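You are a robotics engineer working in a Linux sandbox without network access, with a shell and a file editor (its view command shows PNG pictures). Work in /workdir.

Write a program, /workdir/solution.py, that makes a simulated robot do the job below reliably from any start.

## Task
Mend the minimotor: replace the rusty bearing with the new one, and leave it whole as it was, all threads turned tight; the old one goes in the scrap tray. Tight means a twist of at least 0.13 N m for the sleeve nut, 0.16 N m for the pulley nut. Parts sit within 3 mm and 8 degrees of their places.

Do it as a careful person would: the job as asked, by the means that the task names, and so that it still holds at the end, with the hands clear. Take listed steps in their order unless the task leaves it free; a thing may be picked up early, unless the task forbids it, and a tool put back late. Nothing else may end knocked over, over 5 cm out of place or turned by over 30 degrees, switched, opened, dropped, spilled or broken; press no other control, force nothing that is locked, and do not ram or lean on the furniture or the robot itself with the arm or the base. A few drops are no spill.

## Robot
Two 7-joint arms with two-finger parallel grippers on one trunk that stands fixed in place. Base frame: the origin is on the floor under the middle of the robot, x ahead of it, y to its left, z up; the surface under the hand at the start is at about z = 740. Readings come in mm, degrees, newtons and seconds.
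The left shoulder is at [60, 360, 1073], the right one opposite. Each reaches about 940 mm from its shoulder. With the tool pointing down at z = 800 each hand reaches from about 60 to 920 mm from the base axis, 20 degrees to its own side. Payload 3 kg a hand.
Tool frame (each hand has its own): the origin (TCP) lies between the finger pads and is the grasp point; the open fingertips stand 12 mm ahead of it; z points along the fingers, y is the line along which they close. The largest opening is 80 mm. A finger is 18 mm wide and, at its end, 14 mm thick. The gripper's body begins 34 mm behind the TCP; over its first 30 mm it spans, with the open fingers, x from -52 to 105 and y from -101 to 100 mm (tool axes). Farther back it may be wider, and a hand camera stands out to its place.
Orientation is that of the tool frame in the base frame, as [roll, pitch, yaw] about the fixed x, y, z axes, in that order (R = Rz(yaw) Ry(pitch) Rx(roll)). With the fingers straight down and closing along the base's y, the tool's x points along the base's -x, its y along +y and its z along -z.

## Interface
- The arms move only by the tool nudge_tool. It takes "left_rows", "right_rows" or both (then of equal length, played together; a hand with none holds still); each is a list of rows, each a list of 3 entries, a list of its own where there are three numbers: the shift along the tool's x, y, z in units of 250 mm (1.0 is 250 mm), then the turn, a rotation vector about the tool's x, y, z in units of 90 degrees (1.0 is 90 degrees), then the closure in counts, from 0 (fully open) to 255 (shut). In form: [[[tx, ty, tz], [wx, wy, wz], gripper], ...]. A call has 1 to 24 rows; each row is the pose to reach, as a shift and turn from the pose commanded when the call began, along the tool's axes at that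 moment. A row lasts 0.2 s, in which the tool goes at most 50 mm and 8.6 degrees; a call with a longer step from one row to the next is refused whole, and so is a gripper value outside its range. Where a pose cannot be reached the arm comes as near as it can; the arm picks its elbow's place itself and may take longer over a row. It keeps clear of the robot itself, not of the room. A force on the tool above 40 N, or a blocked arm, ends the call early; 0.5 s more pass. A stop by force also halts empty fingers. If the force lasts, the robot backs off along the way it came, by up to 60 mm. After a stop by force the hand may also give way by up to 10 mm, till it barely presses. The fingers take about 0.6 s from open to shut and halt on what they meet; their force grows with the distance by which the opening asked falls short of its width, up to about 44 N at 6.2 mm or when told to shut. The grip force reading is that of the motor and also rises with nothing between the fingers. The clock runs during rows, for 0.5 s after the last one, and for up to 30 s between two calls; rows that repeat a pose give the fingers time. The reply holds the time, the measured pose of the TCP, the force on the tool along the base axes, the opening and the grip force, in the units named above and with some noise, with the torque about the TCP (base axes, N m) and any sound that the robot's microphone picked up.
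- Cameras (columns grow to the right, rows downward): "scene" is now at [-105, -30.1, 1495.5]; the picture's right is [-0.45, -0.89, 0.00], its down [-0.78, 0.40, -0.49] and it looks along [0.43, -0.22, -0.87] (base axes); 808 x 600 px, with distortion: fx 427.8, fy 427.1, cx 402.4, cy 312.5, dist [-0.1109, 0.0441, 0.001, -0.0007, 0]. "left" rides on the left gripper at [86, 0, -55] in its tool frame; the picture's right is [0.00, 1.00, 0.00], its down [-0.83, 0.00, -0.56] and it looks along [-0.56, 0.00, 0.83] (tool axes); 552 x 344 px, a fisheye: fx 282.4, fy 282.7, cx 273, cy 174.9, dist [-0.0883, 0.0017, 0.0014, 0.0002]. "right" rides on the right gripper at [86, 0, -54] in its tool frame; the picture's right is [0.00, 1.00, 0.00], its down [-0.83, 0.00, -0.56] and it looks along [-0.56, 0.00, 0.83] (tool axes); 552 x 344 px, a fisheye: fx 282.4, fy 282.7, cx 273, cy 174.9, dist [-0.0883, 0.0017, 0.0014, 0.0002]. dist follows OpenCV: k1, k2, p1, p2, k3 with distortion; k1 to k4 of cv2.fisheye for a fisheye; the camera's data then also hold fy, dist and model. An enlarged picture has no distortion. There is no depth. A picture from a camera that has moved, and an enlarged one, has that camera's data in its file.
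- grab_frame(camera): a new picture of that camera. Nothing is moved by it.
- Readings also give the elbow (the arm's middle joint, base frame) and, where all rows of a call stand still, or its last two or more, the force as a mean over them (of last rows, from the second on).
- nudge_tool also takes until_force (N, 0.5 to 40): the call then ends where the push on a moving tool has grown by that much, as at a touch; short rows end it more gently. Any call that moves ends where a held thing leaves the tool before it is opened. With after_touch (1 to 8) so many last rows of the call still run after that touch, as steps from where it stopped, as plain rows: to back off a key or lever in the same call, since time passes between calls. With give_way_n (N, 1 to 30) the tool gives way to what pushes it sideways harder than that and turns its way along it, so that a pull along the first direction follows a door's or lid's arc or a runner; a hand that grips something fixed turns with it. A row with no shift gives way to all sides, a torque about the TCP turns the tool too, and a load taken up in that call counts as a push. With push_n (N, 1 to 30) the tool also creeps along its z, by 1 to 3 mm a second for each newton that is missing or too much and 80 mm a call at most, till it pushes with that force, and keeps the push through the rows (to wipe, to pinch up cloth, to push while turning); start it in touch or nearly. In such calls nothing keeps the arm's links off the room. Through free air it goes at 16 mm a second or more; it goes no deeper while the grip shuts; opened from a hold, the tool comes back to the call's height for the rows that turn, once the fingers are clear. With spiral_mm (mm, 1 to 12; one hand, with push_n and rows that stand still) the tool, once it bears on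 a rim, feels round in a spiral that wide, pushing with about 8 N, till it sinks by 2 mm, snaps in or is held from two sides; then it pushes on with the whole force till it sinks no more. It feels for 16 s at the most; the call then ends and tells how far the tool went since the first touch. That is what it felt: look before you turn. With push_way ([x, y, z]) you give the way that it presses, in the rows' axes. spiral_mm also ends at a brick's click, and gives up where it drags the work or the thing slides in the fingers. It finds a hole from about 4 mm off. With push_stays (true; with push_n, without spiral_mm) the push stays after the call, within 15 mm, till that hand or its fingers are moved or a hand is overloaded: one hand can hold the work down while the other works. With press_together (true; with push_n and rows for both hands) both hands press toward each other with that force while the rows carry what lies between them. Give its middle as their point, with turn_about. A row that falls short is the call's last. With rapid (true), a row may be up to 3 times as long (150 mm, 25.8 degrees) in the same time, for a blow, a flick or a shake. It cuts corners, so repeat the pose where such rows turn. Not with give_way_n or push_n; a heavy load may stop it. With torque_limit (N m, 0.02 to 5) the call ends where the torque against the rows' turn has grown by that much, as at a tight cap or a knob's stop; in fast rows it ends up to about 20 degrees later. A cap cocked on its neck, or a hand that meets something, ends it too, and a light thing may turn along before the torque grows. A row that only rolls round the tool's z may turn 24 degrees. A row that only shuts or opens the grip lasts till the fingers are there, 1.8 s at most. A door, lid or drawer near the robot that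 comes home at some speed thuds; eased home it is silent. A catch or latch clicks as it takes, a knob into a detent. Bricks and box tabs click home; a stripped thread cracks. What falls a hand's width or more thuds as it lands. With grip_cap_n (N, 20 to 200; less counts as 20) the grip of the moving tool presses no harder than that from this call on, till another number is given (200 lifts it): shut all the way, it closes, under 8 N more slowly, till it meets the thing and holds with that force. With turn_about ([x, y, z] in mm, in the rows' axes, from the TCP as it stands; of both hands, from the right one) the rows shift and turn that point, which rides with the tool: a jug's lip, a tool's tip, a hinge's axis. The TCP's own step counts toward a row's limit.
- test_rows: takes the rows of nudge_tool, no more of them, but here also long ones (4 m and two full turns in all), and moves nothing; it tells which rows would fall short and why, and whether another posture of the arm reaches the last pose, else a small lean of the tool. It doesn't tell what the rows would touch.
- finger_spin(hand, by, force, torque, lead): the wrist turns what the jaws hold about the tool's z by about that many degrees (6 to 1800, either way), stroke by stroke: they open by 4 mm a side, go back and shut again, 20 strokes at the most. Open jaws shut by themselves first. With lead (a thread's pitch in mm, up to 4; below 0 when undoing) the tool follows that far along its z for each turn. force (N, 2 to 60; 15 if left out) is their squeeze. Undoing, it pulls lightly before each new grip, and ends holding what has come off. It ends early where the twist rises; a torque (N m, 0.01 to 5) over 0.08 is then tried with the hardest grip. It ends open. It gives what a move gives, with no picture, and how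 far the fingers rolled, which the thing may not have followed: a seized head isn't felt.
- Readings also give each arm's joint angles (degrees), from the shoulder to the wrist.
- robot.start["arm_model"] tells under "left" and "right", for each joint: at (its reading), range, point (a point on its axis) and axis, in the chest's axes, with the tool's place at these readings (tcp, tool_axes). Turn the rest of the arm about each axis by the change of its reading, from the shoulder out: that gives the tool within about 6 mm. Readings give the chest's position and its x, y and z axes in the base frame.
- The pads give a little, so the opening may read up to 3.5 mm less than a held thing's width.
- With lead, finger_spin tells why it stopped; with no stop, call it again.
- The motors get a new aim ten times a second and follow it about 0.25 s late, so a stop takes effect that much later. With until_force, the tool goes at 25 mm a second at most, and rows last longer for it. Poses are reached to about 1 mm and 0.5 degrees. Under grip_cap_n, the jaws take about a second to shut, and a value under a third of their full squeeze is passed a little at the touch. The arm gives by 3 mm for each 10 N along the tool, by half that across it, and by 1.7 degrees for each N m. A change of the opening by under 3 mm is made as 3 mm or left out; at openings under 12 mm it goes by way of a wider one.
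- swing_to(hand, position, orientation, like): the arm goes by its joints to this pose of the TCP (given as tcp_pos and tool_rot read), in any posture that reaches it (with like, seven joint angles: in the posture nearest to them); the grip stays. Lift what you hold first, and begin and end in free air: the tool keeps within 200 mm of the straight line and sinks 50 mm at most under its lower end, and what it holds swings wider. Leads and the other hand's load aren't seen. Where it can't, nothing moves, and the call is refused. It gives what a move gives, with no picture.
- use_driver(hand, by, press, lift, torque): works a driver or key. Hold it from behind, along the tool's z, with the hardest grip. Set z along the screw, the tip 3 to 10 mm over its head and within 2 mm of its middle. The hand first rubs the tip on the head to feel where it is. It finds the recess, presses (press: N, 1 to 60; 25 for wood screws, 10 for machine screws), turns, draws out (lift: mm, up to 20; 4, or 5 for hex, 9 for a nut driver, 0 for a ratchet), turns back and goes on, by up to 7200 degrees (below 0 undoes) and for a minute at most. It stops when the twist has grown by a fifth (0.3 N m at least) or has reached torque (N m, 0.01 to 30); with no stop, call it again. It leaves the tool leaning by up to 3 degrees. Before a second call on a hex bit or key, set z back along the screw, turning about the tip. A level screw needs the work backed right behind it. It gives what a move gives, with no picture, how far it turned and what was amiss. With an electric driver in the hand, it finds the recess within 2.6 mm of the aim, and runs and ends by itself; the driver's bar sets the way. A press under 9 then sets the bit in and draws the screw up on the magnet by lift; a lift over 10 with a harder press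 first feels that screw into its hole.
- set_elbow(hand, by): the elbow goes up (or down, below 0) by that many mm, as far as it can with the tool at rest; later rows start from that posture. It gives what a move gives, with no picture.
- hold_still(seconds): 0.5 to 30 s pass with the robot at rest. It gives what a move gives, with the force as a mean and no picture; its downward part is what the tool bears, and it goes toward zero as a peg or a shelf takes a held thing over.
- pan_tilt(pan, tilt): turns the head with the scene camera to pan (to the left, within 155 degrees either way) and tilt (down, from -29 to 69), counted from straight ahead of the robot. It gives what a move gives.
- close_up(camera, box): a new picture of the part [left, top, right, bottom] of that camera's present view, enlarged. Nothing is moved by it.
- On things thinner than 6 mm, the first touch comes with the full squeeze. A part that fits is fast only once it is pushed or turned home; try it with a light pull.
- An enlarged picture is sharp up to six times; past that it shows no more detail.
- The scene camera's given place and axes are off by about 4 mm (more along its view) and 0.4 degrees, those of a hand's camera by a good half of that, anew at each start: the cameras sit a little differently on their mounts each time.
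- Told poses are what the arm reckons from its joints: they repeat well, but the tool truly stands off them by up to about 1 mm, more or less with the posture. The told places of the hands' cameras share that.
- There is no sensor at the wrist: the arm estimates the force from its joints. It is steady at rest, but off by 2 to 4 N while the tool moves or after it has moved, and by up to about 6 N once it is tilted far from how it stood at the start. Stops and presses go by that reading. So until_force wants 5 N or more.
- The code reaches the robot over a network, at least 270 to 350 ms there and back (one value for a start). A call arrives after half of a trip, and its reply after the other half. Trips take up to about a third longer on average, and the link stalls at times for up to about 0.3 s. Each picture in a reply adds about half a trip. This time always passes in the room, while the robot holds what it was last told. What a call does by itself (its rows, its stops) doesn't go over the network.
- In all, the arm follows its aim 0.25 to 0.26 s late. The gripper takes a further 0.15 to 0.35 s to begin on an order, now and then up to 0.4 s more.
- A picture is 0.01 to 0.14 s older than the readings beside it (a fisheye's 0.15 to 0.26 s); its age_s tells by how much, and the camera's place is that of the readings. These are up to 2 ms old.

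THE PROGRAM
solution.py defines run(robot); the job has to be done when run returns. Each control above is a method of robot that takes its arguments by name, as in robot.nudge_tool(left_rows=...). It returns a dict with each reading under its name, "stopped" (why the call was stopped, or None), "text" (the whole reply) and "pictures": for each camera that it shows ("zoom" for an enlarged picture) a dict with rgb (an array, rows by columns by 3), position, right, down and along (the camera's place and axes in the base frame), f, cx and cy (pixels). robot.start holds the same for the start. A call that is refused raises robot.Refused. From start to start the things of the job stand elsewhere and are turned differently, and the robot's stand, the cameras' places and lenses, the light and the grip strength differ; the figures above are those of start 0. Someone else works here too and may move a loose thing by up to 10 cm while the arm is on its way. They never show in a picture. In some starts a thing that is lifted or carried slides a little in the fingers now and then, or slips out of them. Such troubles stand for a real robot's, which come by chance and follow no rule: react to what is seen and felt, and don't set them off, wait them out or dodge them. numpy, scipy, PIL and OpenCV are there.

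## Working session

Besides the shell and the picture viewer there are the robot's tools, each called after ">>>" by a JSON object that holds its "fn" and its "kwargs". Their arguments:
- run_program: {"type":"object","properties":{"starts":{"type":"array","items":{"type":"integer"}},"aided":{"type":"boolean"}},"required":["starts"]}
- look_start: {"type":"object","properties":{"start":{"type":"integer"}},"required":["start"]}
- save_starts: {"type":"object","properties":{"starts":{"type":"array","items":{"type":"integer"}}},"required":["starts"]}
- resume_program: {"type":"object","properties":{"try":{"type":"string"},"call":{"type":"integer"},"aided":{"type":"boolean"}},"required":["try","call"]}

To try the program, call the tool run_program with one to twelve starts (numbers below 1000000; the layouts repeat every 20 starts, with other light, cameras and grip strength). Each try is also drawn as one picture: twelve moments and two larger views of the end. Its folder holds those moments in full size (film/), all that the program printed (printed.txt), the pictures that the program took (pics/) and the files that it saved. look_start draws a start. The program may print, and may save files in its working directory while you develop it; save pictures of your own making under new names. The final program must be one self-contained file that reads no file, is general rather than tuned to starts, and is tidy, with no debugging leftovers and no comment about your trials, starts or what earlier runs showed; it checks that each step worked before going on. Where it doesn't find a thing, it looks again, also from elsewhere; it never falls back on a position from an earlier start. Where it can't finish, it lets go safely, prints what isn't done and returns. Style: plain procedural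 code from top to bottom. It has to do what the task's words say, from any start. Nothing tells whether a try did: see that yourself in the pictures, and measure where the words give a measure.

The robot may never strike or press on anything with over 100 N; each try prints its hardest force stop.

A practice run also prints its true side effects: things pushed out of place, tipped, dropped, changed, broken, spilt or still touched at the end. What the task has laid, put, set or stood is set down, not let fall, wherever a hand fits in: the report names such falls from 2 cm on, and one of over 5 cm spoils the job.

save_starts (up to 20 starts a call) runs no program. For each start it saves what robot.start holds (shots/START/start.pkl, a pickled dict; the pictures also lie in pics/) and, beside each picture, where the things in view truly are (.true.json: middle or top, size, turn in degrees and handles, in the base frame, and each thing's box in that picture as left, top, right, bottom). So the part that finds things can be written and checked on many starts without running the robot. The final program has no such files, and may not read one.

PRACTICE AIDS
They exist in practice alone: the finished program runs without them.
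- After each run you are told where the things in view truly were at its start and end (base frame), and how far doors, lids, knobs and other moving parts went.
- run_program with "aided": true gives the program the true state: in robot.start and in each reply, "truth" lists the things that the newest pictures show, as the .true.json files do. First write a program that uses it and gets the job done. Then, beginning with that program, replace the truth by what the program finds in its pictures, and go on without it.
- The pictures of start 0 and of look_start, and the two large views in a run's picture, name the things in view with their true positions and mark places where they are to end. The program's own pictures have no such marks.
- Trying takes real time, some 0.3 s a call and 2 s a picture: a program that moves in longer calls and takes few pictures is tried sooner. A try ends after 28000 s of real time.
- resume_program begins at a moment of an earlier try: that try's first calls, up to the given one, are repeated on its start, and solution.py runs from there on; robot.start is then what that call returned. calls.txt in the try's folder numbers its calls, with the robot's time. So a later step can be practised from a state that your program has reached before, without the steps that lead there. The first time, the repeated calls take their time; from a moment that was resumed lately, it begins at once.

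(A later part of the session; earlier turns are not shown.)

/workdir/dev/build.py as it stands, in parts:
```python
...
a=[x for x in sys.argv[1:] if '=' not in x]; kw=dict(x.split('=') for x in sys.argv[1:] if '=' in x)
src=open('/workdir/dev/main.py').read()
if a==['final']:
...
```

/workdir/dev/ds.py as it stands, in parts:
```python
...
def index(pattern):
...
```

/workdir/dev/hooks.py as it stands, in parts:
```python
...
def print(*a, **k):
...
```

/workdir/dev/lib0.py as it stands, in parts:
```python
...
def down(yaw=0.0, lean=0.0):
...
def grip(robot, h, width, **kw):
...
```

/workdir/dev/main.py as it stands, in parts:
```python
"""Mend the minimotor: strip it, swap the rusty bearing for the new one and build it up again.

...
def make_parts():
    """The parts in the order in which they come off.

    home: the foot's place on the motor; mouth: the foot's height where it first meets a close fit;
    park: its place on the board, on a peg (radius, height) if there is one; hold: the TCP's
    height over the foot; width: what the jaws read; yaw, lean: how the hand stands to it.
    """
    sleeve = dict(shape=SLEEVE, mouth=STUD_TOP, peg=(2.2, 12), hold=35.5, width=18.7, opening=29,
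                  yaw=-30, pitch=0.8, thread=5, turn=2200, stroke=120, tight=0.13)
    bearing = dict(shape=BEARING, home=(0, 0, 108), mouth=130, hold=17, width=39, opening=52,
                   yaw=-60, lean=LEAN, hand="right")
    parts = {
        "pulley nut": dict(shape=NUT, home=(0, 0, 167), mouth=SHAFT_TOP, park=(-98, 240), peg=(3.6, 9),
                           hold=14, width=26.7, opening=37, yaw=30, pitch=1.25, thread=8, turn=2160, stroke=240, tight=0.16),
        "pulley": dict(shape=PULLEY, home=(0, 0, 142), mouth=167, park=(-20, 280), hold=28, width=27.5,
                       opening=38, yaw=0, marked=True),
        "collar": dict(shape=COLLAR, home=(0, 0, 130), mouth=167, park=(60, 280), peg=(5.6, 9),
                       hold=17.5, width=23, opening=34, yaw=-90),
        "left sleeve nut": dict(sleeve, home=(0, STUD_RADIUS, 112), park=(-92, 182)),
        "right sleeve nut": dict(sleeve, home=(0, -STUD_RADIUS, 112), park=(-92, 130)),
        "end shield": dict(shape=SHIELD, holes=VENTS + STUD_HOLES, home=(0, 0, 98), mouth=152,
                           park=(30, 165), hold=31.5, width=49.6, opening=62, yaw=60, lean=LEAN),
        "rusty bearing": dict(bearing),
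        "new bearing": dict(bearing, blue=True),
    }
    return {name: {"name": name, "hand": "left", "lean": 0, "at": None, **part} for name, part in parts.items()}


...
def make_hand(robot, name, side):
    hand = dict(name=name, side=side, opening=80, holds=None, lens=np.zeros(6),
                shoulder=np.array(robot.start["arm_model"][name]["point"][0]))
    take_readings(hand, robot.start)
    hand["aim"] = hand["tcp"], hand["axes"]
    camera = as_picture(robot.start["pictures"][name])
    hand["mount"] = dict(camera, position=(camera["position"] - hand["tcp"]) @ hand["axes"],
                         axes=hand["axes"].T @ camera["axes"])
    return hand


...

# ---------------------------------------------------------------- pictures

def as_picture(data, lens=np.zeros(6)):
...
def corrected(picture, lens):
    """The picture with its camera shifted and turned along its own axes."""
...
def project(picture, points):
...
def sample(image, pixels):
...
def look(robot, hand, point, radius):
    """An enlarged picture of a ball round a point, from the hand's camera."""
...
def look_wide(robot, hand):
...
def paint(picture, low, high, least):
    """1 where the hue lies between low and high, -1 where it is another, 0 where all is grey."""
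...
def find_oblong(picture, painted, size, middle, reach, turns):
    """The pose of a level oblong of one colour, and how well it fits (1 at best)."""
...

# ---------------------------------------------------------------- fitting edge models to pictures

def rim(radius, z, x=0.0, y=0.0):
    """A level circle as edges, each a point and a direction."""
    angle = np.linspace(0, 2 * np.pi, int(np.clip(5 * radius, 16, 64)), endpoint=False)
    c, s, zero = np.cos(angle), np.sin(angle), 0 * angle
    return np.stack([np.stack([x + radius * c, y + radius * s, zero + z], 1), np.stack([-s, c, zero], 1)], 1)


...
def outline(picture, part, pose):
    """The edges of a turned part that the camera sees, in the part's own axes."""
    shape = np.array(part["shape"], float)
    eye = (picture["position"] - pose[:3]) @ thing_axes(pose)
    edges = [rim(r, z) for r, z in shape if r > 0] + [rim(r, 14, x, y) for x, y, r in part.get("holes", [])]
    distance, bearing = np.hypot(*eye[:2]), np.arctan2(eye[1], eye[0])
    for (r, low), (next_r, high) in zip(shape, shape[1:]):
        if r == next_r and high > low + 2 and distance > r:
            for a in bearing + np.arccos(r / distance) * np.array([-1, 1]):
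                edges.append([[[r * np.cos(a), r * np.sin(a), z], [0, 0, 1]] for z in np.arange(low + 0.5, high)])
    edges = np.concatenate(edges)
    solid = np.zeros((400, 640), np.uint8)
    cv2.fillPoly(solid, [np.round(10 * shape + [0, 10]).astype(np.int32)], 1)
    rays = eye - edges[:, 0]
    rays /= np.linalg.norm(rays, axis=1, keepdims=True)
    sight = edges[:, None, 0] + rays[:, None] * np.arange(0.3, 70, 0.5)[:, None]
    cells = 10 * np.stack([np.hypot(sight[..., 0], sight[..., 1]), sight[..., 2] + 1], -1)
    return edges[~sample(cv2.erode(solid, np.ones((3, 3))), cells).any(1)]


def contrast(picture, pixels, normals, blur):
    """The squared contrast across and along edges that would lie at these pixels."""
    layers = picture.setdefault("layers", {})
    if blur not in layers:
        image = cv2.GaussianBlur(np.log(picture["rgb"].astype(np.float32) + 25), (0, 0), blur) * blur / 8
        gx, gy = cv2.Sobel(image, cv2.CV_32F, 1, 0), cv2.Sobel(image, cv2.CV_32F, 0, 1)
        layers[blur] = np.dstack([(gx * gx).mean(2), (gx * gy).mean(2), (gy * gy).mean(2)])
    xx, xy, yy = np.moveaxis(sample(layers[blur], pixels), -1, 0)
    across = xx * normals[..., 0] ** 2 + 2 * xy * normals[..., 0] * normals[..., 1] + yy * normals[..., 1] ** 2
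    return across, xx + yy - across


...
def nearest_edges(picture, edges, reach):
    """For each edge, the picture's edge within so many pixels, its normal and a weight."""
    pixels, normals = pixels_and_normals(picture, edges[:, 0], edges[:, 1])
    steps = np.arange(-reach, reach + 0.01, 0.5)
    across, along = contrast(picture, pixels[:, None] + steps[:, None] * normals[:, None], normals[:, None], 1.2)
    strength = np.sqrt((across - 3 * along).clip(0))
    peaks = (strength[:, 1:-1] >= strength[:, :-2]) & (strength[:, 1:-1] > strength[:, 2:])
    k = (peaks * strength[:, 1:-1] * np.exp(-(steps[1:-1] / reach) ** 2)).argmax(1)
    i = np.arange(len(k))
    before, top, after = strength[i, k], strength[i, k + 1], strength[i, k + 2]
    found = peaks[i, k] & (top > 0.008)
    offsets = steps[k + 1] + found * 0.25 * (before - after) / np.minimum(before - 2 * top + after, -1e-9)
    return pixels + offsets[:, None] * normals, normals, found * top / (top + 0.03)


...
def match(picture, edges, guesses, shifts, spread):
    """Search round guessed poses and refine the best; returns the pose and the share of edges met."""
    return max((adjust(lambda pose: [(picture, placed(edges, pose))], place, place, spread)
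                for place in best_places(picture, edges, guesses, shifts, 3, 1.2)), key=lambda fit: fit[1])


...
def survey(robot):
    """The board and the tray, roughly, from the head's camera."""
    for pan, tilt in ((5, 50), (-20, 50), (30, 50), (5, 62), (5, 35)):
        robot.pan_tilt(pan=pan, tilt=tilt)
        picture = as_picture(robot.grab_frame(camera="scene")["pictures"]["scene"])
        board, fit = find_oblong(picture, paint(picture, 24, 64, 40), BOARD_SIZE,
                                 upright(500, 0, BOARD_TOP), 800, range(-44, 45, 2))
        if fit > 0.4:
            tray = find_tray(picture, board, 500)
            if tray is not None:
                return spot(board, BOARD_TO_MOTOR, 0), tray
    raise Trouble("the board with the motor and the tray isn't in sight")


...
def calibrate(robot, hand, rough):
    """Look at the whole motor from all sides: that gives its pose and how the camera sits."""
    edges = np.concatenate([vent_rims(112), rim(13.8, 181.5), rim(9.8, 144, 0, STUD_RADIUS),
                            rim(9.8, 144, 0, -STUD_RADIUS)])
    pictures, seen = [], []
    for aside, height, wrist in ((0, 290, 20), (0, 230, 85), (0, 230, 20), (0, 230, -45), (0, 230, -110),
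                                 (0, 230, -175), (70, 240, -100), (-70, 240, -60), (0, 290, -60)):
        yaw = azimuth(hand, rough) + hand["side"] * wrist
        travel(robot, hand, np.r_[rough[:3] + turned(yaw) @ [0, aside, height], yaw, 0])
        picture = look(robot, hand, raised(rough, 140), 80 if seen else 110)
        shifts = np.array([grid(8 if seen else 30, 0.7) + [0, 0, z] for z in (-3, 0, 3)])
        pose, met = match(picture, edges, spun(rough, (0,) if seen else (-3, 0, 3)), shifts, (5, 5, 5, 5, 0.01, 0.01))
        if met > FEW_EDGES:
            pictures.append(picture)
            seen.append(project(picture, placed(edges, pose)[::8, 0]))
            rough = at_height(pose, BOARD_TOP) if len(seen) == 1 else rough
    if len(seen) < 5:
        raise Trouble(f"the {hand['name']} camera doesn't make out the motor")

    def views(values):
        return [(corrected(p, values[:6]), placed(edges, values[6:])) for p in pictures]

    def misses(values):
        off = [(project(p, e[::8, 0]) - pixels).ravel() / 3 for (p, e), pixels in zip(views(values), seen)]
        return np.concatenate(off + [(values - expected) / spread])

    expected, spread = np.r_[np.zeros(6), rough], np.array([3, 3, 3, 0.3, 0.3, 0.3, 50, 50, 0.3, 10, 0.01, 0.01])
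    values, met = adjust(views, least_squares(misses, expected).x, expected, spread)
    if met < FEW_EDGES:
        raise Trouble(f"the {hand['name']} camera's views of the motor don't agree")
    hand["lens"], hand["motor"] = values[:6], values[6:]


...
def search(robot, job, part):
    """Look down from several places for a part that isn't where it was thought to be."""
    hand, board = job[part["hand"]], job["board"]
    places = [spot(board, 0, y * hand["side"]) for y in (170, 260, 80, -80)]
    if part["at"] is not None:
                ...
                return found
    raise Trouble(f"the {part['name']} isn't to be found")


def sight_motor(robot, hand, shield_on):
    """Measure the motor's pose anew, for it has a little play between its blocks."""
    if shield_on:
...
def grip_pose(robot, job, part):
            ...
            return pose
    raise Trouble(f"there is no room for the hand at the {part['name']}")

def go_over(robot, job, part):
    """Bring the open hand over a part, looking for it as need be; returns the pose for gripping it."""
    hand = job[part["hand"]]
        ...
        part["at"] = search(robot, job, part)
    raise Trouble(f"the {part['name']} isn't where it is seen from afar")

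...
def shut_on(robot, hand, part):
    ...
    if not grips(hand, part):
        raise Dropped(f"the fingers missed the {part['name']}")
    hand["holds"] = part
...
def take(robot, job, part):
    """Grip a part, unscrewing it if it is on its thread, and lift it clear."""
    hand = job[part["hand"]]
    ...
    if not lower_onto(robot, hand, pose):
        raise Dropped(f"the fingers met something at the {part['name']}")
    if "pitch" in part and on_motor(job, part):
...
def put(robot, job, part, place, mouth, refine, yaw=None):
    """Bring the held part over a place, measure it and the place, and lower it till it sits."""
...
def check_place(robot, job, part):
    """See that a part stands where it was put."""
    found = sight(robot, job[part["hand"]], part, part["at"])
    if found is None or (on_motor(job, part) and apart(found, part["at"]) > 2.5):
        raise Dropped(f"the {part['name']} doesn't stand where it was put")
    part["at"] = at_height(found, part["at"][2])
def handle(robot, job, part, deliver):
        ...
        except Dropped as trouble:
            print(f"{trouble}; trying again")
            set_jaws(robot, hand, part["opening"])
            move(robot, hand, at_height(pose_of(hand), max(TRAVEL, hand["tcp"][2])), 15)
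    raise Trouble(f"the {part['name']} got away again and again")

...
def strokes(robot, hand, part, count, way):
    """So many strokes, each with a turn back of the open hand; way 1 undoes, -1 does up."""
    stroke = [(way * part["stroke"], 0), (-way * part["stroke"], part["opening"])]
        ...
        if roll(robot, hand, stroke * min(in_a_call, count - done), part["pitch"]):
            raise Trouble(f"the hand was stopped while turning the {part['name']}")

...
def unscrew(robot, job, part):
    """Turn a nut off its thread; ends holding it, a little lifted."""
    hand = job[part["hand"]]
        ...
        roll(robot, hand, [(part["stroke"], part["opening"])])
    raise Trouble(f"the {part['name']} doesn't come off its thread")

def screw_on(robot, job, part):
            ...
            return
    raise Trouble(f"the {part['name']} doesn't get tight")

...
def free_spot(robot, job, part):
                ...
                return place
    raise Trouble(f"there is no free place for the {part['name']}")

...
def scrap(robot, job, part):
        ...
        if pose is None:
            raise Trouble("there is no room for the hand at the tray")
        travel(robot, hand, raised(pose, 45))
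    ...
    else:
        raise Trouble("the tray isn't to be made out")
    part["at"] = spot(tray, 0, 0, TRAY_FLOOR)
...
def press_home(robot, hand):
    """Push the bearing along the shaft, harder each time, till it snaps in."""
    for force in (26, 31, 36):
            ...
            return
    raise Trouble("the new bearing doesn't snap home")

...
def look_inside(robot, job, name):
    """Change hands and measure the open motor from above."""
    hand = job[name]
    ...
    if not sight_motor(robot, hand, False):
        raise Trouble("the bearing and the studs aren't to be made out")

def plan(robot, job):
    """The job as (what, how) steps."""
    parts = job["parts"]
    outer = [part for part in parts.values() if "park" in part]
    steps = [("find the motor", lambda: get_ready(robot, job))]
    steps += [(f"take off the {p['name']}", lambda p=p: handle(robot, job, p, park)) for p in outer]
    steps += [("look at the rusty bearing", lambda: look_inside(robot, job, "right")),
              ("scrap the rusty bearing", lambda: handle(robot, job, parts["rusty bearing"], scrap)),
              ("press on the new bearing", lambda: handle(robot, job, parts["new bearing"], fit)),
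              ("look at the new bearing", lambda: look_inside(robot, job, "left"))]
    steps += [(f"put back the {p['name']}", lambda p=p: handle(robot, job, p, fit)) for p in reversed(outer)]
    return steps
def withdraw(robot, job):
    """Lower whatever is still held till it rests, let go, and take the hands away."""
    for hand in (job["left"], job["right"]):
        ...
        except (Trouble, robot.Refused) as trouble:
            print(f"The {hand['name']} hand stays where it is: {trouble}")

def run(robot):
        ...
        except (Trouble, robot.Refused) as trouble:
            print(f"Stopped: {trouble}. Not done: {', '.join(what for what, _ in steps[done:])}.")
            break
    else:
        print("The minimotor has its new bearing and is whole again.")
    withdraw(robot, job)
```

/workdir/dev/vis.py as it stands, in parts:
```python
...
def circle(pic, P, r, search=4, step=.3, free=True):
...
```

```bash
cd /workdir; cat > /tmp/p1.py <<'E'
"""Mend the minimotor: strip it, swap the rusty bearing for the new one and build it up again.

The left hand takes the motor apart and parks the parts on the board; the right hand changes the
bearing. A part that gets away is looked for, stood up again if need be, and taken anew.

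Lengths are in mm, angles in degrees. A hand's pose is [x, y, z, yaw, lean]. A thing's pose is
[x, y, z] of the middle of its foot, its turn about its own axis, its tilt, and that tilt's heading.
"""
import cv2
import numpy as np
from scipy.optimize import least_squares
from scipy.spatial.transform import Rotation

# ---------------------------------------------------------------- the kit's dimensions

BOARD_THICKNESS = 17
BOARD_TOP = 740.0 + BOARD_THICKNESS
BOARD_SIZE = (270, 660)
BOARD_TO_MOTOR = 10               # the motor's axis lies so far beyond the board's middle
TRAY_SIZE = (100, 120)
TRAY_RIM, TRAY_FLOOR = 22, 4      # heights from here on count from the board's top
BODY_TOP, SHAFT_TOP, STUD_TOP, STUD_RADIUS = 106, 179, 128, 45
PEGS = [(-92, 130, 2.2, 12), (-92, 182, 2.2, 12), (-98, 240, 3.6, 9), (60, 280, 5.6, 9)]   # x, y, radius, height
TRAVEL = BOARD_TOP + 230          # at this height the fingers clear the motor
LEAN = 42                         # keeps the palm off the shaft when gripping low on it
PLAY = 10.5                       # the open jaws are so much wider than what they take

# Profiles as (radius, height), round the section from the bore's foot.
NUT = [(4.3, 0), (7, 0), (7, 3.5), (13.8, 3.5), (13.8, 14.5), (4.6, 14.5), (4.3, 14.2)]
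PULLEY = [(6.6, 0), (28.1, 0), (28.1, 1.4), (20, 7), (28.1, 12.6), (28.1, 14.1), (14, 14.1), (14, 23.1),
          (13.5, 23.8), (6.6, 23.8)]
COLLAR = [(6.6, 0), (12.1, 0), (12.1, 11.6), (11.8, 12), (7.5, 12), (6.6, 11.1)]
SLEEVE = [(2.8, 0), (5.9, 0), (5.9, 19.9), (9.8, 19.9), (9.8, 32), (3.15, 32), (2.8, 31.6)]
SHIELD = [(9.2, 27), (21, 27), (21, 0), (25, 0), (25, 6), (55.4, 6), (55.4, 12.2), (54.6, 14), (25.1, 14),
          (25.1, 30.4), (24.1, 32), (9.2, 32)]
BEARING = [(8.75, 1), (9.7, 0), (20, 0), (20, 12), (16.6, 12), (12.2, 12), (9.7, 12), (8.7, 11.4)]
VENTS = [(39.05 * np.cos(a), 39.05 * np.sin(a), 4.3)
         for a in np.radians([-54, -27, 0, 27, 54, 126, 153, 180, 207, 234])]
STUD_HOLES = [(0, STUD_RADIUS, 3.3), (0, -STUD_RADIUS, 3.3)]


def make_parts():
    """The parts in the order in which they come off.

    home: the foot's place on the motor; mouth: the foot's height where it first meets a close fit;
    park: its place on the board; key: if it has a right turn, the angle after which that repeats.
    In the usual grip the TCP is `hold` over the foot, the hand stands at `yaw` and `lean`, and the
    jaws read `width`; waist is the height and width for other grips. A nut rises by `thread` on its
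    thread, needs `turn` degrees to run down it, and gets `stroke` degrees from one twist of the wrist.
    """
    sleeve = dict(shape=SLEEVE, mouth=STUD_TOP, hold=35.5, yaw=-30, width=18.7, waist=(27, 18.7),
                  pitch=0.8, thread=5, turn=2200, stroke=120, tight=0.13)
    bearing = dict(shape=BEARING, home=(0, 0, 108), mouth=130, hold=17, yaw=-60, lean=LEAN, width=39,
                   waist=(8, 39), two_faced=True, hand="right")
    parts = {
        "pulley nut": dict(shape=NUT, home=(0, 0, 167), mouth=SHAFT_TOP, park=(100, 250), hold=14, yaw=30,
                           width=26.7, waist=(10, 26.7), pitch=1.25, thread=8, turn=2160, stroke=240, tight=0.16),
        "pulley": dict(shape=PULLEY, home=(0, 0, 142), mouth=167, park=(-35, 280), hold=28, yaw=0,
                       width=27.5, waist=(7, 55), key=360),
        "collar": dict(shape=COLLAR, home=(0, 0, 130), mouth=167, park=(25, 240), hold=17.5, yaw=-90,
                       width=23, waist=(8, 23), two_faced=True),
        "left sleeve nut": dict(sleeve, home=(0, STUD_RADIUS, 112), park=(-30, 205)),
        "right sleeve nut": dict(sleeve, home=(0, -STUD_RADIUS, 112), park=(-35, 145)),
        "end shield": dict(shape=SHIELD, holes=VENTS + STUD_HOLES, home=(0, 0, 98), mouth=152, park=(55, 150),
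                           hold=31.5, yaw=60, lean=LEAN, width=49.6, waist=(31.5, 49.6), key=180),
        "rusty bearing": dict(bearing),
        "new bearing": dict(bearing, blue=True),
    }
    return {name: {"name": name, "hand": "left", "lean": 0, "thread": 0, "at": None, "missed": [], **part}
            for name, part in parts.items()}


class Trouble(Exception):
    """A step didn't work."""


class Lost(Trouble):
    """A part isn't in the fingers, or not where it should be."""


# ---------------------------------------------------------------- geometry

def about(axis, angle):
    return cv2.Rodrigues(np.radians(np.multiply(axis, angle, dtype=float)))[0]


def turned(angle):
    return about([0, 0, 1], angle)


def bearing_of(vector):
    return np.degrees(np.arctan2(vector[1], vector[0]))


def tool_axes(pose):
    """Fingers down; at yaw 0 the camera is on the robot's side, and a lean brings it on top."""
    return turned(pose[3]) @ about([0, 1, 0], pose[4]) @ np.diag([-1.0, 1.0, -1.0])


def thing_axes(pose):
    return turned(pose[5]) @ about([0, 1, 0], pose[4]) @ turned(pose[3] - pose[5])


def thing_pose(foot, axes):
    x, y, z = axes[:, 2]
    tilt, heading = bearing_of([z, np.hypot(x, y)]), bearing_of([x, y])
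    return np.r_[foot, bearing_of(axes[:, 0] @ thing_axes([0, 0, 0, 0, tilt, heading])), tilt, heading]


def upright(x, y, z, turn=0.0):
    return np.array([x, y, z, turn, 0, 0], float)


def nudged(pose, by):
    """A thing's pose shifted along the base's axes and turned about its own."""
    return thing_pose(pose[:3] + by[:3], thing_axes(pose) @ about(by[3:], 1))


def wrapped(angle, period=360):
    return (angle + period / 2) % period - period / 2


def shifted(pose, by):
    return np.r_[pose[:3] + by, pose[3:]]


def raised(pose, by):
    return shifted(pose, [0, 0, by])


def at_height(pose, z):
    return raised(pose, z - pose[2])


def apart(pose, other):
    return np.linalg.norm(pose[:2] - other[:2])


def spot(frame, x, y, z=0.0):
    """The pose of a place given in the axes of the motor, the board or the tray."""
    return shifted(frame, turned(frame[3]) @ [x, y, z])


def seen_from(frame, points):
    return (points - frame[:3]) @ thing_axes(frame)


def grid(reach, step, first=(1, 0, 0), second=(0, 1, 0)):
    line = np.arange(-reach, reach + step / 2, step)
    return line[:, None, None] * np.array(first) + line[None, :, None] * np.array(second)


def height_of(part):
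    return max(z for _, z in part["shape"])


def radius_of(part):
    return max(r for r, _ in part["shape"])


def size_of(part):
    """The radius of the ball round a part."""
    return np.hypot(radius_of(part), height_of(part) / 2)


def on_axis(pose, height):
    return pose[:3] + height * thing_axes(pose)[:, 2]


def middle_of(part, pose):
    return on_axis(pose, height_of(part) / 2)


def centred(part, middle, axes):
    return thing_pose(middle - axes[:, 2] * height_of(part) / 2, axes)


def lowest(part, pose):
    tilt = np.radians(pose[4])
    return pose[2] + min(z * np.cos(tilt) - r * np.sin(tilt) for r, z in part["shape"])


# ---------------------------------------------------------------- moving a hand

def make_hand(robot, name, side):
    hand = dict(name=name, side=side, opening=80, holds=None, lens=np.zeros(6),
                shoulder=np.array(robot.start["arm_model"][name]["point"][0]))
    take_readings(hand, robot.start)
    hand["aim"] = hand["tcp"], hand["axes"]
    camera = as_picture(robot.start["pictures"][name])
    hand["mount"] = dict(camera, position=(camera["position"] - hand["tcp"]) @ hand["axes"],
                         axes=hand["axes"].T @ camera["axes"])
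    return hand


def take_readings(hand, reply):
    name = hand["name"]
    hand.update(tcp=np.array(reply[name + "_tcp_pos"], float), width=reply[name + "_width"],
                axes=Rotation.from_euler("xyz", reply[name + "_tool_rot"], degrees=True).as_matrix(),
                squeeze=reply[name + "_grip_force"], wrist=reply[name + "_joint angles"][6])


def azimuth(hand, place):
    return bearing_of(place[:2] - hand["shoulder"][:2])


def pose_of(hand):
    """The commanded pose; the wrist's angle tells which way round the yaw is wound."""
    tcp, axes = hand["aim"]
    wound = azimuth(hand, tcp) + hand["side"] * hand["wrist"]
    return np.r_[tcp, wound + wrapped(bearing_of(axes[:, 1]) - 90 - wound), bearing_of([-axes[2, 2], axes[2, 0]])]


def in_units(hand, rows):
    """Rows of (shift, turn, opening) in mm and degrees as the robot takes them."""
    return {hand["name"] + "_rows": [
        [[float(s) / 250 for s in shift], [float(t) / 90 for t in turn], int(round(255 * (1 - opening / 80)))]
        for shift, turn, opening in rows]}


def play(robot, hand, rows, **options):
    """Run rows and keep track of the commanded pose, from which the next rows will count."""
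    reply = robot.nudge_tool(**in_units(hand, rows), **options)
    take_readings(hand, reply)
    shift, turn, hand["opening"] = rows[-1]
    tcp, axes = hand["aim"]
    tcp, axes = tcp + axes @ shift, axes @ about(turn, 1)
    off = np.r_[hand["tcp"] - tcp, Rotation.from_matrix(hand["axes"] @ axes.T).as_rotvec(degrees=True)]
    if "spiral_mm" not in options:
        off = np.where(np.abs(off) > 1, off, 0.5 * off)
    hand["aim"] = tcp + off[:3], about(off[3:], 1) @ axes
    if hand["holds"] and not grips(hand):
        part, hand["holds"] = hand["holds"], None
        raise Lost(f"the {part['name']} slipped out")
    return reply


def grips(hand):
    return hand["squeeze"] > 10 and abs(hand["width"] - hand["gauge"]) < 2.5


def still(hand, count):
    return [(np.zeros(3), np.zeros(3), hand["opening"])] * count


def line_to(start, goal, step, turn_step=8):
    count = max(np.linalg.norm(goal[:3] - start[:3]) / step, np.linalg.norm(goal[3:] - start[3:]) / turn_step)
    return list(np.linspace(start, goal, int(count) + 2)[1:])


def rows_for(hand, poses):
    tcp, axes = hand["aim"]
    return [((pose[:3] - tcp) @ axes, Rotation.from_matrix(axes.T @ tool_axes(pose)).as_rotvec(degrees=True),
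             hand["opening"]) for pose in poses]


def slide(robot, hand, goal, step, **options):
    """Go straight towards a pose; tells whether that ended early, as at a touch."""
    while True:
        poses = line_to(pose_of(hand), goal, step)
        if play(robot, hand, rows_for(hand, (poses + [goal])[:20]), **options)["stopped"]:
            return True
        if len(poses) <= 20:
            return False


def move(robot, hand, goal, step=35):
    """Go straight to a pose through free air."""
    for _ in range(3):
        if slide(robot, hand, goal, step):
            raise Trouble(f"the {hand['name']} hand was stopped on its way")
        if np.linalg.norm(hand["tcp"] - goal[:3]) < 3:
            return
    raise Trouble(f"the {hand['name']} hand doesn't reach {np.round(goal[:3])}")


def route(hand, goal):
    """Up, across and down; what is held upright goes no higher than it must to clear the shaft."""
    start, level = pose_of(hand), TRAVEL
    if apart(goal, start) < 10 and np.abs(goal[3:] - start[3:]).max() < 10:
        return [goal]
    if hand["holds"] and held_as_usual(hand):
        level = BOARD_TOP + SHAFT_TOP + 8 + max(16, start[2] - held_pose(hand)[2])
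    rise = [at_height(start, level)] if start[2] < level - 2 else []
    return rise + ([at_height(goal, level), goal] if goal[2] < level else [goal])


def travel(robot, hand, goal):
    for pose in route(hand, goal):
        move(robot, hand, pose, 20 if hand["holds"] else 35)


def reaches(robot, hand, goal):
    if abs((goal[3] - azimuth(hand, goal)) * hand["side"] + 45) > 150:
        return False
    poses = [pose_of(hand)]
    for corner in route(hand, goal):
        poses += line_to(poses[-1], corner, 1000, 45)
    return "fall short" not in robot.test_rows(**in_units(hand, rows_for(hand, poses[1:])))["text"]


def set_jaws(robot, hand, opening):
    if opening != hand["opening"]:
        play(robot, hand, [(np.zeros(3), np.zeros(3), opening)])


def open_jaws(robot, hand):
    hand["holds"] = None
    set_jaws(robot, hand, hand["gauge"] + PLAY)


def stand_by(robot, job, hand):
    """Wait above the board's end, out of the other hand's way and away from the wall."""
    travel(robot, hand, np.array([430, job["board"][1] + 330 * hand["side"], TRAVEL + 130, 0, 0]))


def note_grip(hand, pose):
    hand["grip"] = (pose[:3] - hand["tcp"]) @ hand["axes"], hand["axes"].T @ thing_axes(pose)


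def held_pose(hand, pose=None):
    """The held part's pose: now, or with the hand at another pose."""
    tcp, tool = (hand["tcp"], hand["axes"]) if pose is None else (pose[:3], tool_axes(pose))
    foot, axes = hand["grip"]
    return thing_pose(tcp + tool @ foot, tool @ axes)


def pose_for(hand, place):
    """The hand's pose that stands the held part upright at a place, turned as the place is if it has a key."""
    part, (foot, axes) = hand["holds"], hand["grip"]
    pose = np.array([0, 0, 0, place[3] + part["yaw"], bearing_of([-axes[2, 2], axes[0, 2]])])
    if "key" in part:
        pose[3] += wrapped(place[3] - held_pose(hand, pose)[3], part["key"])
    return shifted(pose, place[:3] - tool_axes(pose) @ foot)


def held_as_usual(hand):
    part = hand["holds"]
    x, y, z, yaw, lean = pose_for(hand, upright(0, 0, 0)) - [0, 0, part["hold"], part["yaw"], part["lean"]]
    return hand["gauge"] == part["width"] and np.hypot(x, y) < 4 and -3 < z < 8 and abs(yaw) < 25 and abs(lean) < 4.5


# ---------------------------------------------------------------- keeping the hand clear

def filled(x0, x1, y0, y1, z0, z1):
    return np.mgrid[x0:x1:5j, y0:y1:11j, z0:z1:5j].reshape(3, -1).T


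HAND_BODY = np.concatenate([filled(-20, 20, -101, 101, -60, -34), filled(-32, 32, -101, 101, -150, -60),
                            filled(-52, -30, -25, 25, -84, -44), filled(30, 85, -5, 5, -100, -68),
                            filled(-55, 55, -55, 55, -260, -105)])
CAMERA_BODY = filled(-13, 13, -13, 13, -25, 0)
FINGER = np.concatenate([filled(-9, 9, 0, 15, -8, 12), filled(-9, 9, 0, 26, -34, -8)])


def hand_points(hand, pose, width):
    """Points that fill the hand, with its jaws open for that width."""
    finger = FINGER + [0, (width + PLAY) / 2, 0]
    camera = CAMERA_BODY @ hand["mount"]["axes"].T + hand["mount"]["position"]
    return np.concatenate([HAND_BODY, camera, finger, finger * [1, -1, 1]]) @ tool_axes(pose).T + pose[:3]


def solids_of(part):
    """A solid is (pose, half length, half width, corner radius, height)."""
    return [] if part["at"] is None else [(part["at"], 0, 0, r, z) for r, z in part["shape"] if r > 9 and z > 0]


def obstacles(job, skipped):
    """The motor, its blocks, the pegs, the tray's walls and the other parts, as solids."""
    board, tray = job["board"], job["tray"]
    solids = [(board, 0, 0, 56, BODY_TOP), (board, 0, 0, 8.5, SHAFT_TOP), (spot(board, 65, 0), 15, 23, 0, 92)]
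    solids += [(spot(board + [0, 0, 0, turn, 0, 0], 64.5, 0), 9, 14, 0, 30) for turn in (45, 135, 225, 315)]
    solids += [(spot(board, x, y), 0, 0, radius, height) for x, y, radius, height in PEGS]
    x, y = np.divide(TRAY_SIZE, 2) - 1.5
    for s in (1, -1):
        solids += [(spot(board, 0, s * STUD_RADIUS), 0, 0, 3, STUD_TOP),
                   (spot(tray, s * x, 0), 0, y, 1.5, TRAY_RIM), (spot(tray, 0, s * y), x, 0, 1.5, TRAY_RIM)]
    return solids + [solid for name, part in job["parts"].items() if name != skipped for solid in solids_of(part)]


def gap_to(solids, points):
    """About the least distance from the points to the solids; 0 or less for a point inside."""
    gaps = [np.inf]
    for pose, length, width, radius, height in solids:
        x, y, z = np.abs(seen_from(pose, points) - [0, 0, height / 2]).T
        gaps.append(np.maximum(np.hypot((x - length).clip(0), (y - width).clip(0)) - radius, z - height / 2).min())
    return min(gaps)


def ground(job, points):
    """The height of the table, the board or the tray's floor under these points."""
    on_board = np.abs(seen_from(job["board"], points)[..., :2] + [BOARD_TO_MOTOR, 0]) < np.divide(BOARD_SIZE, 2)
    in_tray = np.abs(seen_from(job["tray"], points)[..., :2]) < np.divide(TRAY_SIZE, 2)
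    return BOARD_TOP + np.where(in_tray.all(-1), TRAY_FLOOR, np.where(on_board.all(-1), 0, -BOARD_THICKNESS))


def clearance(job, part, pose, width):
    """The open hand's room, from the leaflet behind the board too; the ground and its own part may be nearer."""
    points = hand_points(job[part["hand"]], pose, width)
    x, _, z = seen_from(job["board"], points).T
    return min(np.maximum(155 + z / 2 - x, z - 255).min(), gap_to(obstacles(job, part["name"]), points),
               3 * (points[:, 2] - ground(job, points)).min(), 3 * gap_to(solids_of(part), points))


def best_choice(robot, job, part, choices):
    """Of (cost, pose, width) choices the cheapest that is in reach and has room; a tight one costs more."""
    best = np.inf, None, None
    for cost, pose, width in sorted(choices, key=lambda choice: choice[0]):
        if cost >= best[0]:
            break
        gap = clearance(job, part, pose, width)
        cost += 4 * max(0, 5.5 - gap)
        if gap > 1.5 and cost < best[0] and reaches(robot, job[part["hand"]], pose):
            best = cost, pose, width
    return best


YAW_STEPS = range(-270, 271, 15)
E
cat > /tmp/p2.py <<'E'


# ---------------------------------------------------------------- fitting edge models to pictures

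def rim(radius, z, x=0.0, y=0.0):
    """A level circle as edges, each a point and a direction."""
    angle = np.linspace(0, 2 * np.pi, int(np.clip(5 * radius, 16, 64)), endpoint=False)
    c, s, zero = np.cos(angle), np.sin(angle), 0 * angle
    return np.stack([np.stack([x + radius * c, y + radius * s, zero + z], 1), np.stack([-s, c, zero], 1)], 1)


def vent_rims(z):
    return np.concatenate([rim(r, z, x, y) for x, y, r in VENTS])


def placed(edges, pose):
    return edges @ thing_axes(pose).T + np.stack([pose[:3], np.zeros(3)])


def outline(picture, part, pose):
    """The edges of a turned part that the camera sees, in the part's own axes."""
    shape = np.array(part["shape"], float)
    eye = seen_from(pose, picture["position"])
    edges = [rim(r, z) for r, z in shape if r > 0] + [rim(r, 14, x, y) for x, y, r in part.get("holes", [])]
    distance, heading = np.hypot(*eye[:2]), np.arctan2(eye[1], eye[0])
    for (r, low), (next_r, high) in zip(shape, shape[1:]):
        if r == next_r and high > low + 2 and distance > r:
            for a in heading + np.arccos(r / distance) * np.array([-1, 1]):
                edges.append([[[r * np.cos(a), r * np.sin(a), z], [0, 0, 1]] for z in np.arange(low + 0.5, high)])
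    edges = np.concatenate(edges)
    solid = np.zeros((400, 640), np.uint8)
    cv2.fillPoly(solid, [np.round(10 * shape + [0, 10]).astype(np.int32)], 1)
    rays = eye - edges[:, 0]
    rays /= np.linalg.norm(rays, axis=1, keepdims=True)
    sight = edges[:, None, 0] + rays[:, None] * np.arange(0.3, 70, 0.5)[:, None]
    cells = 10 * np.stack([np.hypot(sight[..., 0], sight[..., 1]), sight[..., 2] + 1], -1)
    return edges[~sample(cv2.erode(solid, np.ones((3, 3))), cells).any(1)]


def plain(part):
    return dict(part, holes=[])


def contrast(picture, pixels, normals, blur):
    """The squared contrast across and along edges that would lie at these pixels."""
    layers = picture.setdefault("layers", {})
    if blur not in layers:
        image = cv2.GaussianBlur(np.log(picture["rgb"].astype(np.float32) + 25), (0, 0), blur) * blur / 8
        gx, gy = cv2.Sobel(image, cv2.CV_32F, 1, 0), cv2.Sobel(image, cv2.CV_32F, 0, 1)
        layers[blur] = np.dstack([(gx * gx).mean(2), (gx * gy).mean(2), (gy * gy).mean(2)])
    xx, xy, yy = np.moveaxis(sample(layers[blur], pixels), -1, 0)
    across = xx * normals[..., 0] ** 2 + 2 * xy * normals[..., 0] * normals[..., 1] + yy * normals[..., 1] ** 2
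    return across, xx + yy - across


def edge_likeness(picture, pixels, normals, blur):
    """From 0 to 1, how clearly the picture has edges at these pixels with these normals."""
    across, along = contrast(picture, pixels, normals, blur)
    strength = np.sqrt(across + along + 1e-12)
    return (across - 3 * along).clip(0) / strength / (strength + 0.04)


def pixels_and_normals(picture, points, directions):
    pixels = project(picture, points)
    along = project(picture, points + 0.05 * directions) - pixels
    return pixels, along[..., ::-1] * [1, -1] / (np.linalg.norm(along, axis=-1, keepdims=True) + 1e-12)


def edge_scores(picture, edges, shifts):
    """How well the edges lie on the picture's at each shift."""
    return np.concatenate([
        edge_likeness(picture, *pixels_and_normals(picture, edges[:, 0] + chunk[:, None], edges[:, 1]), 2).mean(1)
        for chunk in np.array_split(shifts, len(shifts) // 2000 + 1)])


def nearest_edges(picture, edges, reach):
    """For each edge, the picture's edge within so many pixels, its normal and a weight."""
    pixels, normals = pixels_and_normals(picture, edges[:, 0], edges[:, 1])
    steps = np.arange(-reach, reach + 0.01, 0.5)
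    across, along = contrast(picture, pixels[:, None] + steps[:, None] * normals[:, None], normals[:, None], 1.2)
    strength = np.sqrt((across - 3 * along).clip(0))
    peaks = (strength[:, 1:-1] >= strength[:, :-2]) & (strength[:, 1:-1] > strength[:, 2:])
    k = (peaks * strength[:, 1:-1] * np.exp(-(steps[1:-1] / reach) ** 2)).argmax(1)
    i = np.arange(len(k))
    before, top, after = strength[i, k], strength[i, k + 1], strength[i, k + 2]
    found = peaks[i, k] & (top > 0.008)
    offsets = steps[k + 1] + found * 0.25 * (before - after) / np.minimum(before - 2 * top + after, -1e-9)
    return pixels + offsets[:, None] * normals, normals, found * top / (top + 0.03)


def adjust(views, values, spread):
    """Robust fit of values that lie within about a spread of 0; views(values) gives (picture, edges) pairs.

    Returns the values and the share of the edges that were met.
    """
    firmness = np.array(spread, float) ** -2
    for reach in (6, 4, 3):
        pixels, normals, weights = map(np.concatenate, zip(*[nearest_edges(p, e, reach) for p, e in views(values)]))
        misses = [((np.concatenate([project(p, e[:, 0]) for p, e in views(values + probe)]) - pixels) * normals).sum(1)
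                  for probe in 0.01 * np.eye(len(values) + 1, len(values), -1)]
        miss, slopes = misses[0], (np.array(misses[1:]) - misses[0]).T / 0.01
        change = np.zeros(len(values))
        for scale in (reach / 2, reach / 4, 0.7, 0.5, 0.5):
            trust = weights / (1 + ((miss + slopes @ change) / scale) ** 2) / 4
            change = -np.linalg.solve(slopes.T @ (slopes * trust[:, None]) + np.diag(firmness),
                                      slopes.T @ (trust * miss) + firmness * values)
        values = values + change
    return values, np.mean((np.abs(miss + slopes @ change) < 0.8) & (weights > 0))


def refine(views, guess, spread):
    """The pose near a guess at which the (picture, edges) pairs agree best, and the share of edges met."""
    by, met = adjust(lambda by: [(p, placed(e, nudged(guess, by))) for p, e in views], np.zeros(6), spread)
    return nudged(guess, by), met


def best_places(picture, edges, guesses, shifts):
    """The three shifted guesses, a little apart, at which the edges lie best on the picture's."""
    shifts, few = shifts.reshape(-1, 3), edges[::len(edges) // 150 + 1]
    scores = np.array([edge_scores(picture, placed(few, guess), shifts) for guess in guesses])
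    places = []
    while len(places) < 3 and scores.max() > 0:
        i, k = np.unravel_index(scores.argmax(), scores.shape)
        places.append(shifted(guesses[i], shifts[k]))
        scores[:, np.linalg.norm(shifts - shifts[k], axis=1) < 1.2] = 0
    return places or guesses[:1]


def best_fit(fits):
    return max(fits, key=lambda fit: fit[1], default=(None, 0))


def match(picture, edges, guesses, shifts, spread):
    """Search round guessed poses and refine the best; returns the pose and the share of edges met."""
    return best_fit(refine([(picture, edges)], place, spread) for place in best_places(picture, edges, guesses, shifts))


def spun(pose, turns):
    return [pose + [0, 0, 0, turn, 0, 0] for turn in turns]


def scan(picture, part, distance):
    """Try a part's outline, seen from every side, all over a picture.

    Returns, for each of the best few places, the poses that suit it best.
    """
    cell, pad = picture["f"] * size_of(part) / distance / 18, 22
    pixels = cell * np.indices(np.array(picture["rgb"].shape[:2]) // cell + 1, float)[::-1].transpose(1, 2, 0)
    rows, columns = pixels.shape[:2]
    maps = [edge_likeness(picture, pixels, turned(a)[:2, 0], max(1.2, cell / 2)) for a in range(0, 180, 15)]
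    maps = [np.pad((m + cv2.dilate(m, np.ones((3, 3)))).astype(np.float32), pad) for m in maps]
    ahead = picture["position"] + distance * picture["axes"][:, 2]
    scores, sides = [], []
    for tilt in range(0, 91 if "two_faced" in part else 181, 15):
        pose = centred(part, ahead, picture["axes"] @ about([0, 1, 0], 180 - tilt))
        edges = placed(outline(picture, plain(part), pose), pose)
        points, normals = pixels_and_normals(picture, *edges[::len(edges) // 120 + 1].transpose(1, 0, 2))
        for spin in range(0, 360, 15 if tilt % 180 else 360):
            cells = np.round((points - project(picture, ahead)) @ turned(spin)[:2, :2].T / cell + pad).astype(int)
            ways = np.round((bearing_of(normals.T) + spin) / 15).astype(int) % 12
            scores.append(sum(maps[k][v:v + rows, u:u + columns] for (u, v), k in zip(cells, ways)) / len(ways))
            sides.append(picture["axes"] @ turned(spin) @ about([0, 1, 0], 180 - tilt))
    scores, places = np.array(scores), []
    tops = scores.max(0)
    for _ in range(4):
        v, u = np.unravel_index(tops.argmax(), tops.shape)
        cv2.circle(tops, (int(u), int(v)), 14, 0, -1)
        near = np.s_[max(0, v - 5):v + 6, max(0, u - 5):u + 6]
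        local, poses = scores[:, near[0], near[1]].reshape(len(sides), -1), []
        for _ in range(5):
            i, k = np.unravel_index(local.argmax(), local.shape)
            x, y = (pixels[near].reshape(-1, 2)[k] - [picture["cx"], picture["cy"]]) / picture["f"]
            ray = picture["axes"] @ [x, y, 1]
            swing = about(np.cross(picture["axes"][:, 2], ray / np.linalg.norm(ray)), np.degrees(1))
            poses.append(centred(part, picture["position"] + distance * ray, swing @ sides[i]))
            local = local * (np.array(sides)[:, :, 2] @ sides[i][:, 2] < 0.8)[:, None]
        places.append(poses)
    return places


def fit_freely(pictures, part, pose):
    """A part's pose, free in place and tilt, as these pictures show it, and the share of edges met."""
    for _ in range(3):
        pose, met = refine([(p, outline(p, plain(part), pose)) for p in pictures], pose, (5, 5, 5, 8, 8, 0.01))
    return pose, met


def mark_turn(picture, pose):
    """The pulley's turn as its white mark shows it, or None; at no turn the mark faces the robot."""
    angles = np.arange(-180, 180, 0.5)
    a, r = np.radians(angles), np.arange(17, 26)[:, None]
    ring = np.stack([-r * np.cos(a), -r * np.sin(a), 14 + 0 * r * a], -1)
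    points = ring @ thing_axes(pose * [1, 1, 1, 0, 1, 1]).T + pose[:3]
    light = sample(picture["rgb"], project(picture, points)).mean(2).min(0)
    near = [np.roll(light, k) for k in range(-20, 21)]
    stands_out = np.mean(near[14:27], 0) - np.maximum(near[0], near[-1])
    if stands_out.max() < 25:
        return None
    off = wrapped(angles - angles[stands_out.argmax()])
    return angles[stands_out.argmax()] + off[(np.abs(off) < 10) & (stands_out > stands_out.max() / 2)].mean()


def with_turn(picture, part, pose):
    """The pose turned as the shield's holes or the pulley's mark show."""
    if "holes" in part:
        return match(picture, outline(picture, part, pose), spun(pose, range(-90, 90, 2)), grid(1, 0.5), KEYED)[0]
    turn = mark_turn(picture, pose) if "key" in part else None
    return pose if turn is None else np.r_[pose[:3], turn, pose[4:]]


def is_blue(picture, pose):
    """Whether the new bearing's blue seal shows round a pose."""
    ring = placed(rim(14.4, 12), pose)[None, :, 0]
    return np.mean(sample(paint(picture, 195, 255, 80), project(picture, ring)) > 0.5) > 0.4


# ---------------------------------------------------------------- finding things

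LEVEL = (5, 5, 0.3, 0.01, 0.01, 0.01)     # how far a pose may stray: a round thing at a known height
KEYED = (5, 5, 0.3, 0.01, 0.01, 5)        # the same with a turn that shows
FEW_EDGES = 0.28                          # with a smaller share of its edges met, a thing counts as not seen
MANY_EDGES = 0.42                         # with a greater one it is surely seen


def survey(robot):
    """The board and the tray, roughly, from the head's camera."""
    for pan, tilt in ((5, 50), (-20, 50), (30, 50), (5, 62), (5, 35)):
        robot.pan_tilt(pan=pan, tilt=tilt)
        picture = as_picture(robot.grab_frame(camera="scene")["pictures"]["scene"])
        board, fit = find_oblong(picture, paint(picture, 24, 64, 40), BOARD_SIZE,
                                 upright(500, 0, BOARD_TOP), 800, range(-44, 45, 2))
        if fit > 0.4:
            tray = find_tray(picture, board, 500)
            if tray is not None:
                return spot(board, BOARD_TO_MOTOR, 0), tray
    raise Trouble("the board with the motor and the tray isn't in sight")


def find_tray(picture, near, reach):
    tray, fit = find_oblong(picture, paint(picture, -16, 14, 110), TRAY_SIZE,
                            at_height(near, BOARD_TOP + 0.7 * TRAY_RIM), reach, range(-90, 90, 5))
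    return at_height(tray, BOARD_TOP) if fit > 0.35 else None


def calibrate(robot, hand, rough):
    """Look at the whole motor from all sides: that gives its pose and how the camera sits."""
    edges = np.concatenate([vent_rims(112), rim(13.8, 181.5), rim(9.8, 144, 0, STUD_RADIUS),
                            rim(9.8, 144, 0, -STUD_RADIUS)])
    pictures, seen = [], []
    for aside, height, wrist in ((0, 290, 20), (0, 230, 85), (0, 230, 20), (0, 230, -45), (0, 230, -110),
                                 (0, 230, -175), (70, 240, -100), (-70, 240, -60), (0, 290, -60)):
        yaw = azimuth(hand, rough) + hand["side"] * wrist
        travel(robot, hand, np.r_[rough[:3] + turned(yaw) @ [0, aside, height], yaw, 0])
        picture = look(robot, hand, raised(rough, 140), 80 if seen else 110)
        shifts = np.array([grid(8 if seen else 30, 0.7) + [0, 0, z] for z in (-3, 0, 3)])
        pose, met = match(picture, edges, spun(rough, (0,) if seen else (-3, 0, 3)), shifts, (5, 5, 5, 0.01, 0.01, 5))
        if met > FEW_EDGES:
            pictures.append(picture)
            seen.append(project(picture, placed(edges, pose)[::8, 0]))
            rough = upright(*pose[:2], BOARD_TOP, pose[3]) if len(seen) == 1 else rough
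    if len(seen) < 5:
        raise Trouble(f"the {hand['name']} camera doesn't make out the motor")

    def views(values):
        return [(corrected(p, values[:6]), placed(edges, rough + np.r_[values[6:], 0, 0])) for p in pictures]

    def misses(values):
        off = [(project(p, e[::8, 0]) - pixels).ravel() / 3 for (p, e), pixels in zip(views(values), seen)]
        return np.concatenate(off + [values / spread])

    spread = np.array([3, 3, 3, 0.3, 0.3, 0.3, 50, 50, 0.3, 10])
    values, met = adjust(views, least_squares(misses, np.zeros(10)).x, spread)
    if met < FEW_EDGES:
        raise Trouble(f"the {hand['name']} camera's views of the motor don't agree")
    hand["lens"], hand["motor"] = values[:6], rough + np.r_[values[6:], 0, 0]


def sight_motor(robot, hand, shield_on):
    """Measure the motor's pose anew, for it has a little play between its blocks."""
    if shield_on:
        edges = vent_rims(112)
    else:
        studs = [rim(r, z, 0, s * STUD_RADIUS) for s in (1, -1) for r, z in ((1.5, STUD_TOP), (2.5, STUD_TOP - 1))]
        edges = np.concatenate(studs + [rim(r, 120) for r in (12.2, 16.6, 20)])
    picture = look(robot, hand, raised(hand["motor"], 115), 65)
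    pose, met = match(picture, edges, spun(hand["motor"], range(-6, 7)), grid(3, 0.3), (5, 5, 0.05, 0.01, 0.01, 5))
    if met > FEW_EDGES:
        hand["motor"] = upright(*pose[:4])
    return met > FEW_EDGES


def sight_stud(robot, hand, place):
    """A place over a stud, set right by how the stud stands."""
    stud, foot = dict(shape=[(0, 0), (2.5, 0), (2.5, 15), (1.5, 16), (0, 16)]), hand["motor"][2] + STUD_TOP - 16
    guess = at_height(place, foot)
    picture = look(robot, hand, raised(guess, 8), 20)
    pose, met = match(picture, outline(picture, stud, guess), [guess], grid(1.5, 0.3), LEVEL)
    return np.r_[pose[:2], place[2:]] if met > FEW_EDGES else place


def sight(robot, hand, part, guess):
    """The pose of a part that stands near a guessed pose; None if it isn't seen there."""
    picture = look(robot, hand, middle_of(part, guess), size_of(part) + 10)
    pose, met = match(picture, outline(picture, plain(part), guess), [guess], grid(6, 0.4), LEVEL)
    if met < 0.35 or is_blue(picture, pose) != ("blue" in part):
        return None
    return with_turn(picture, part, np.r_[pose[:2], guess[2:]])


def measure_grip(robot, hand):
    """See how the held part sits in the fingers, as it was taken or slid or tipped since; tells if it was seen."""
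    part = hand["holds"]
    spread = (5, 5, 5, 2, 2, 3 if "holes" in part else 0.01)
    for _ in range(2):
        guess = held_pose(hand)
        picture = look(robot, hand, middle_of(part, guess), size_of(part) + 14)
        edges = outline(picture, part, guess)
        pose, met = match(picture, edges, [guess], grid(2, 0.2, *picture["axes"].T[:2]), spread)
        if met < 0.5:
            x, y, z = hand["axes"].T
            tipped = [thing_pose(hand["tcp"] + about(y, a) @ (guess[:3] - hand["tcp"]), about(y, a) @ thing_axes(guess))
                      for a in range(-20, 21, 5)]
            shifts = np.array([grid(9, 0.6, x, z) + aside * y for aside in (-1, -0.5, 0, 0.5, 1)])
            pose, met = best_fit([(pose, met + 0.05), match(picture, edges, tipped, shifts, spread)])
        if met > 0.35:
            note_grip(hand, pose if "holes" in part else with_turn(picture, part, pose))
            return True
        play(robot, hand, still(hand, 2))
    return False


def view_from_above(robot, job, part, point, slant, radius):
    """A picture of a point from straight above, or slanted towards the motor; None if it is out of reach."""
    hand, choices = job[part["hand"]], []
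    inwards = bearing_of(job["board"][:2] - point[:2]) if slant else pose_of(hand)[3]
    for yaw in YAW_STEPS:
        pose = np.array([0, 0, TRAVEL, yaw, 34 - slant])
        eye = pose[:3] + tool_axes(pose) @ hand["mount"]["position"]
        ray = tool_axes(pose) @ hand["mount"]["axes"][:, 2]
        pose[:2] = (point - eye + ray * (eye[2] - point[2]) / ray[2])[:2]
        choices.append((abs(wrapped(yaw - inwards)) + abs(yaw - pose_of(hand)[3]) / 4, pose, 69))
    _, pose, _ = best_choice(robot, job, part, choices)
    if pose is None:
        return None
    travel(robot, hand, pose)
    set_jaws(robot, hand, 80)
    return look(robot, hand, point, radius)


def credit(job, part, pictures, pose, met):
    """The share of edges met, less if the pose or the colour is unlikely."""
    middle = middle_of(part, pose)
    others = [solid for other in job["parts"].values() if other is not part for solid in solids_of(other)]
    if lowest(part, pose) < ground(job, middle) - 2.5 or gap_to(others, middle[None]) < 0:
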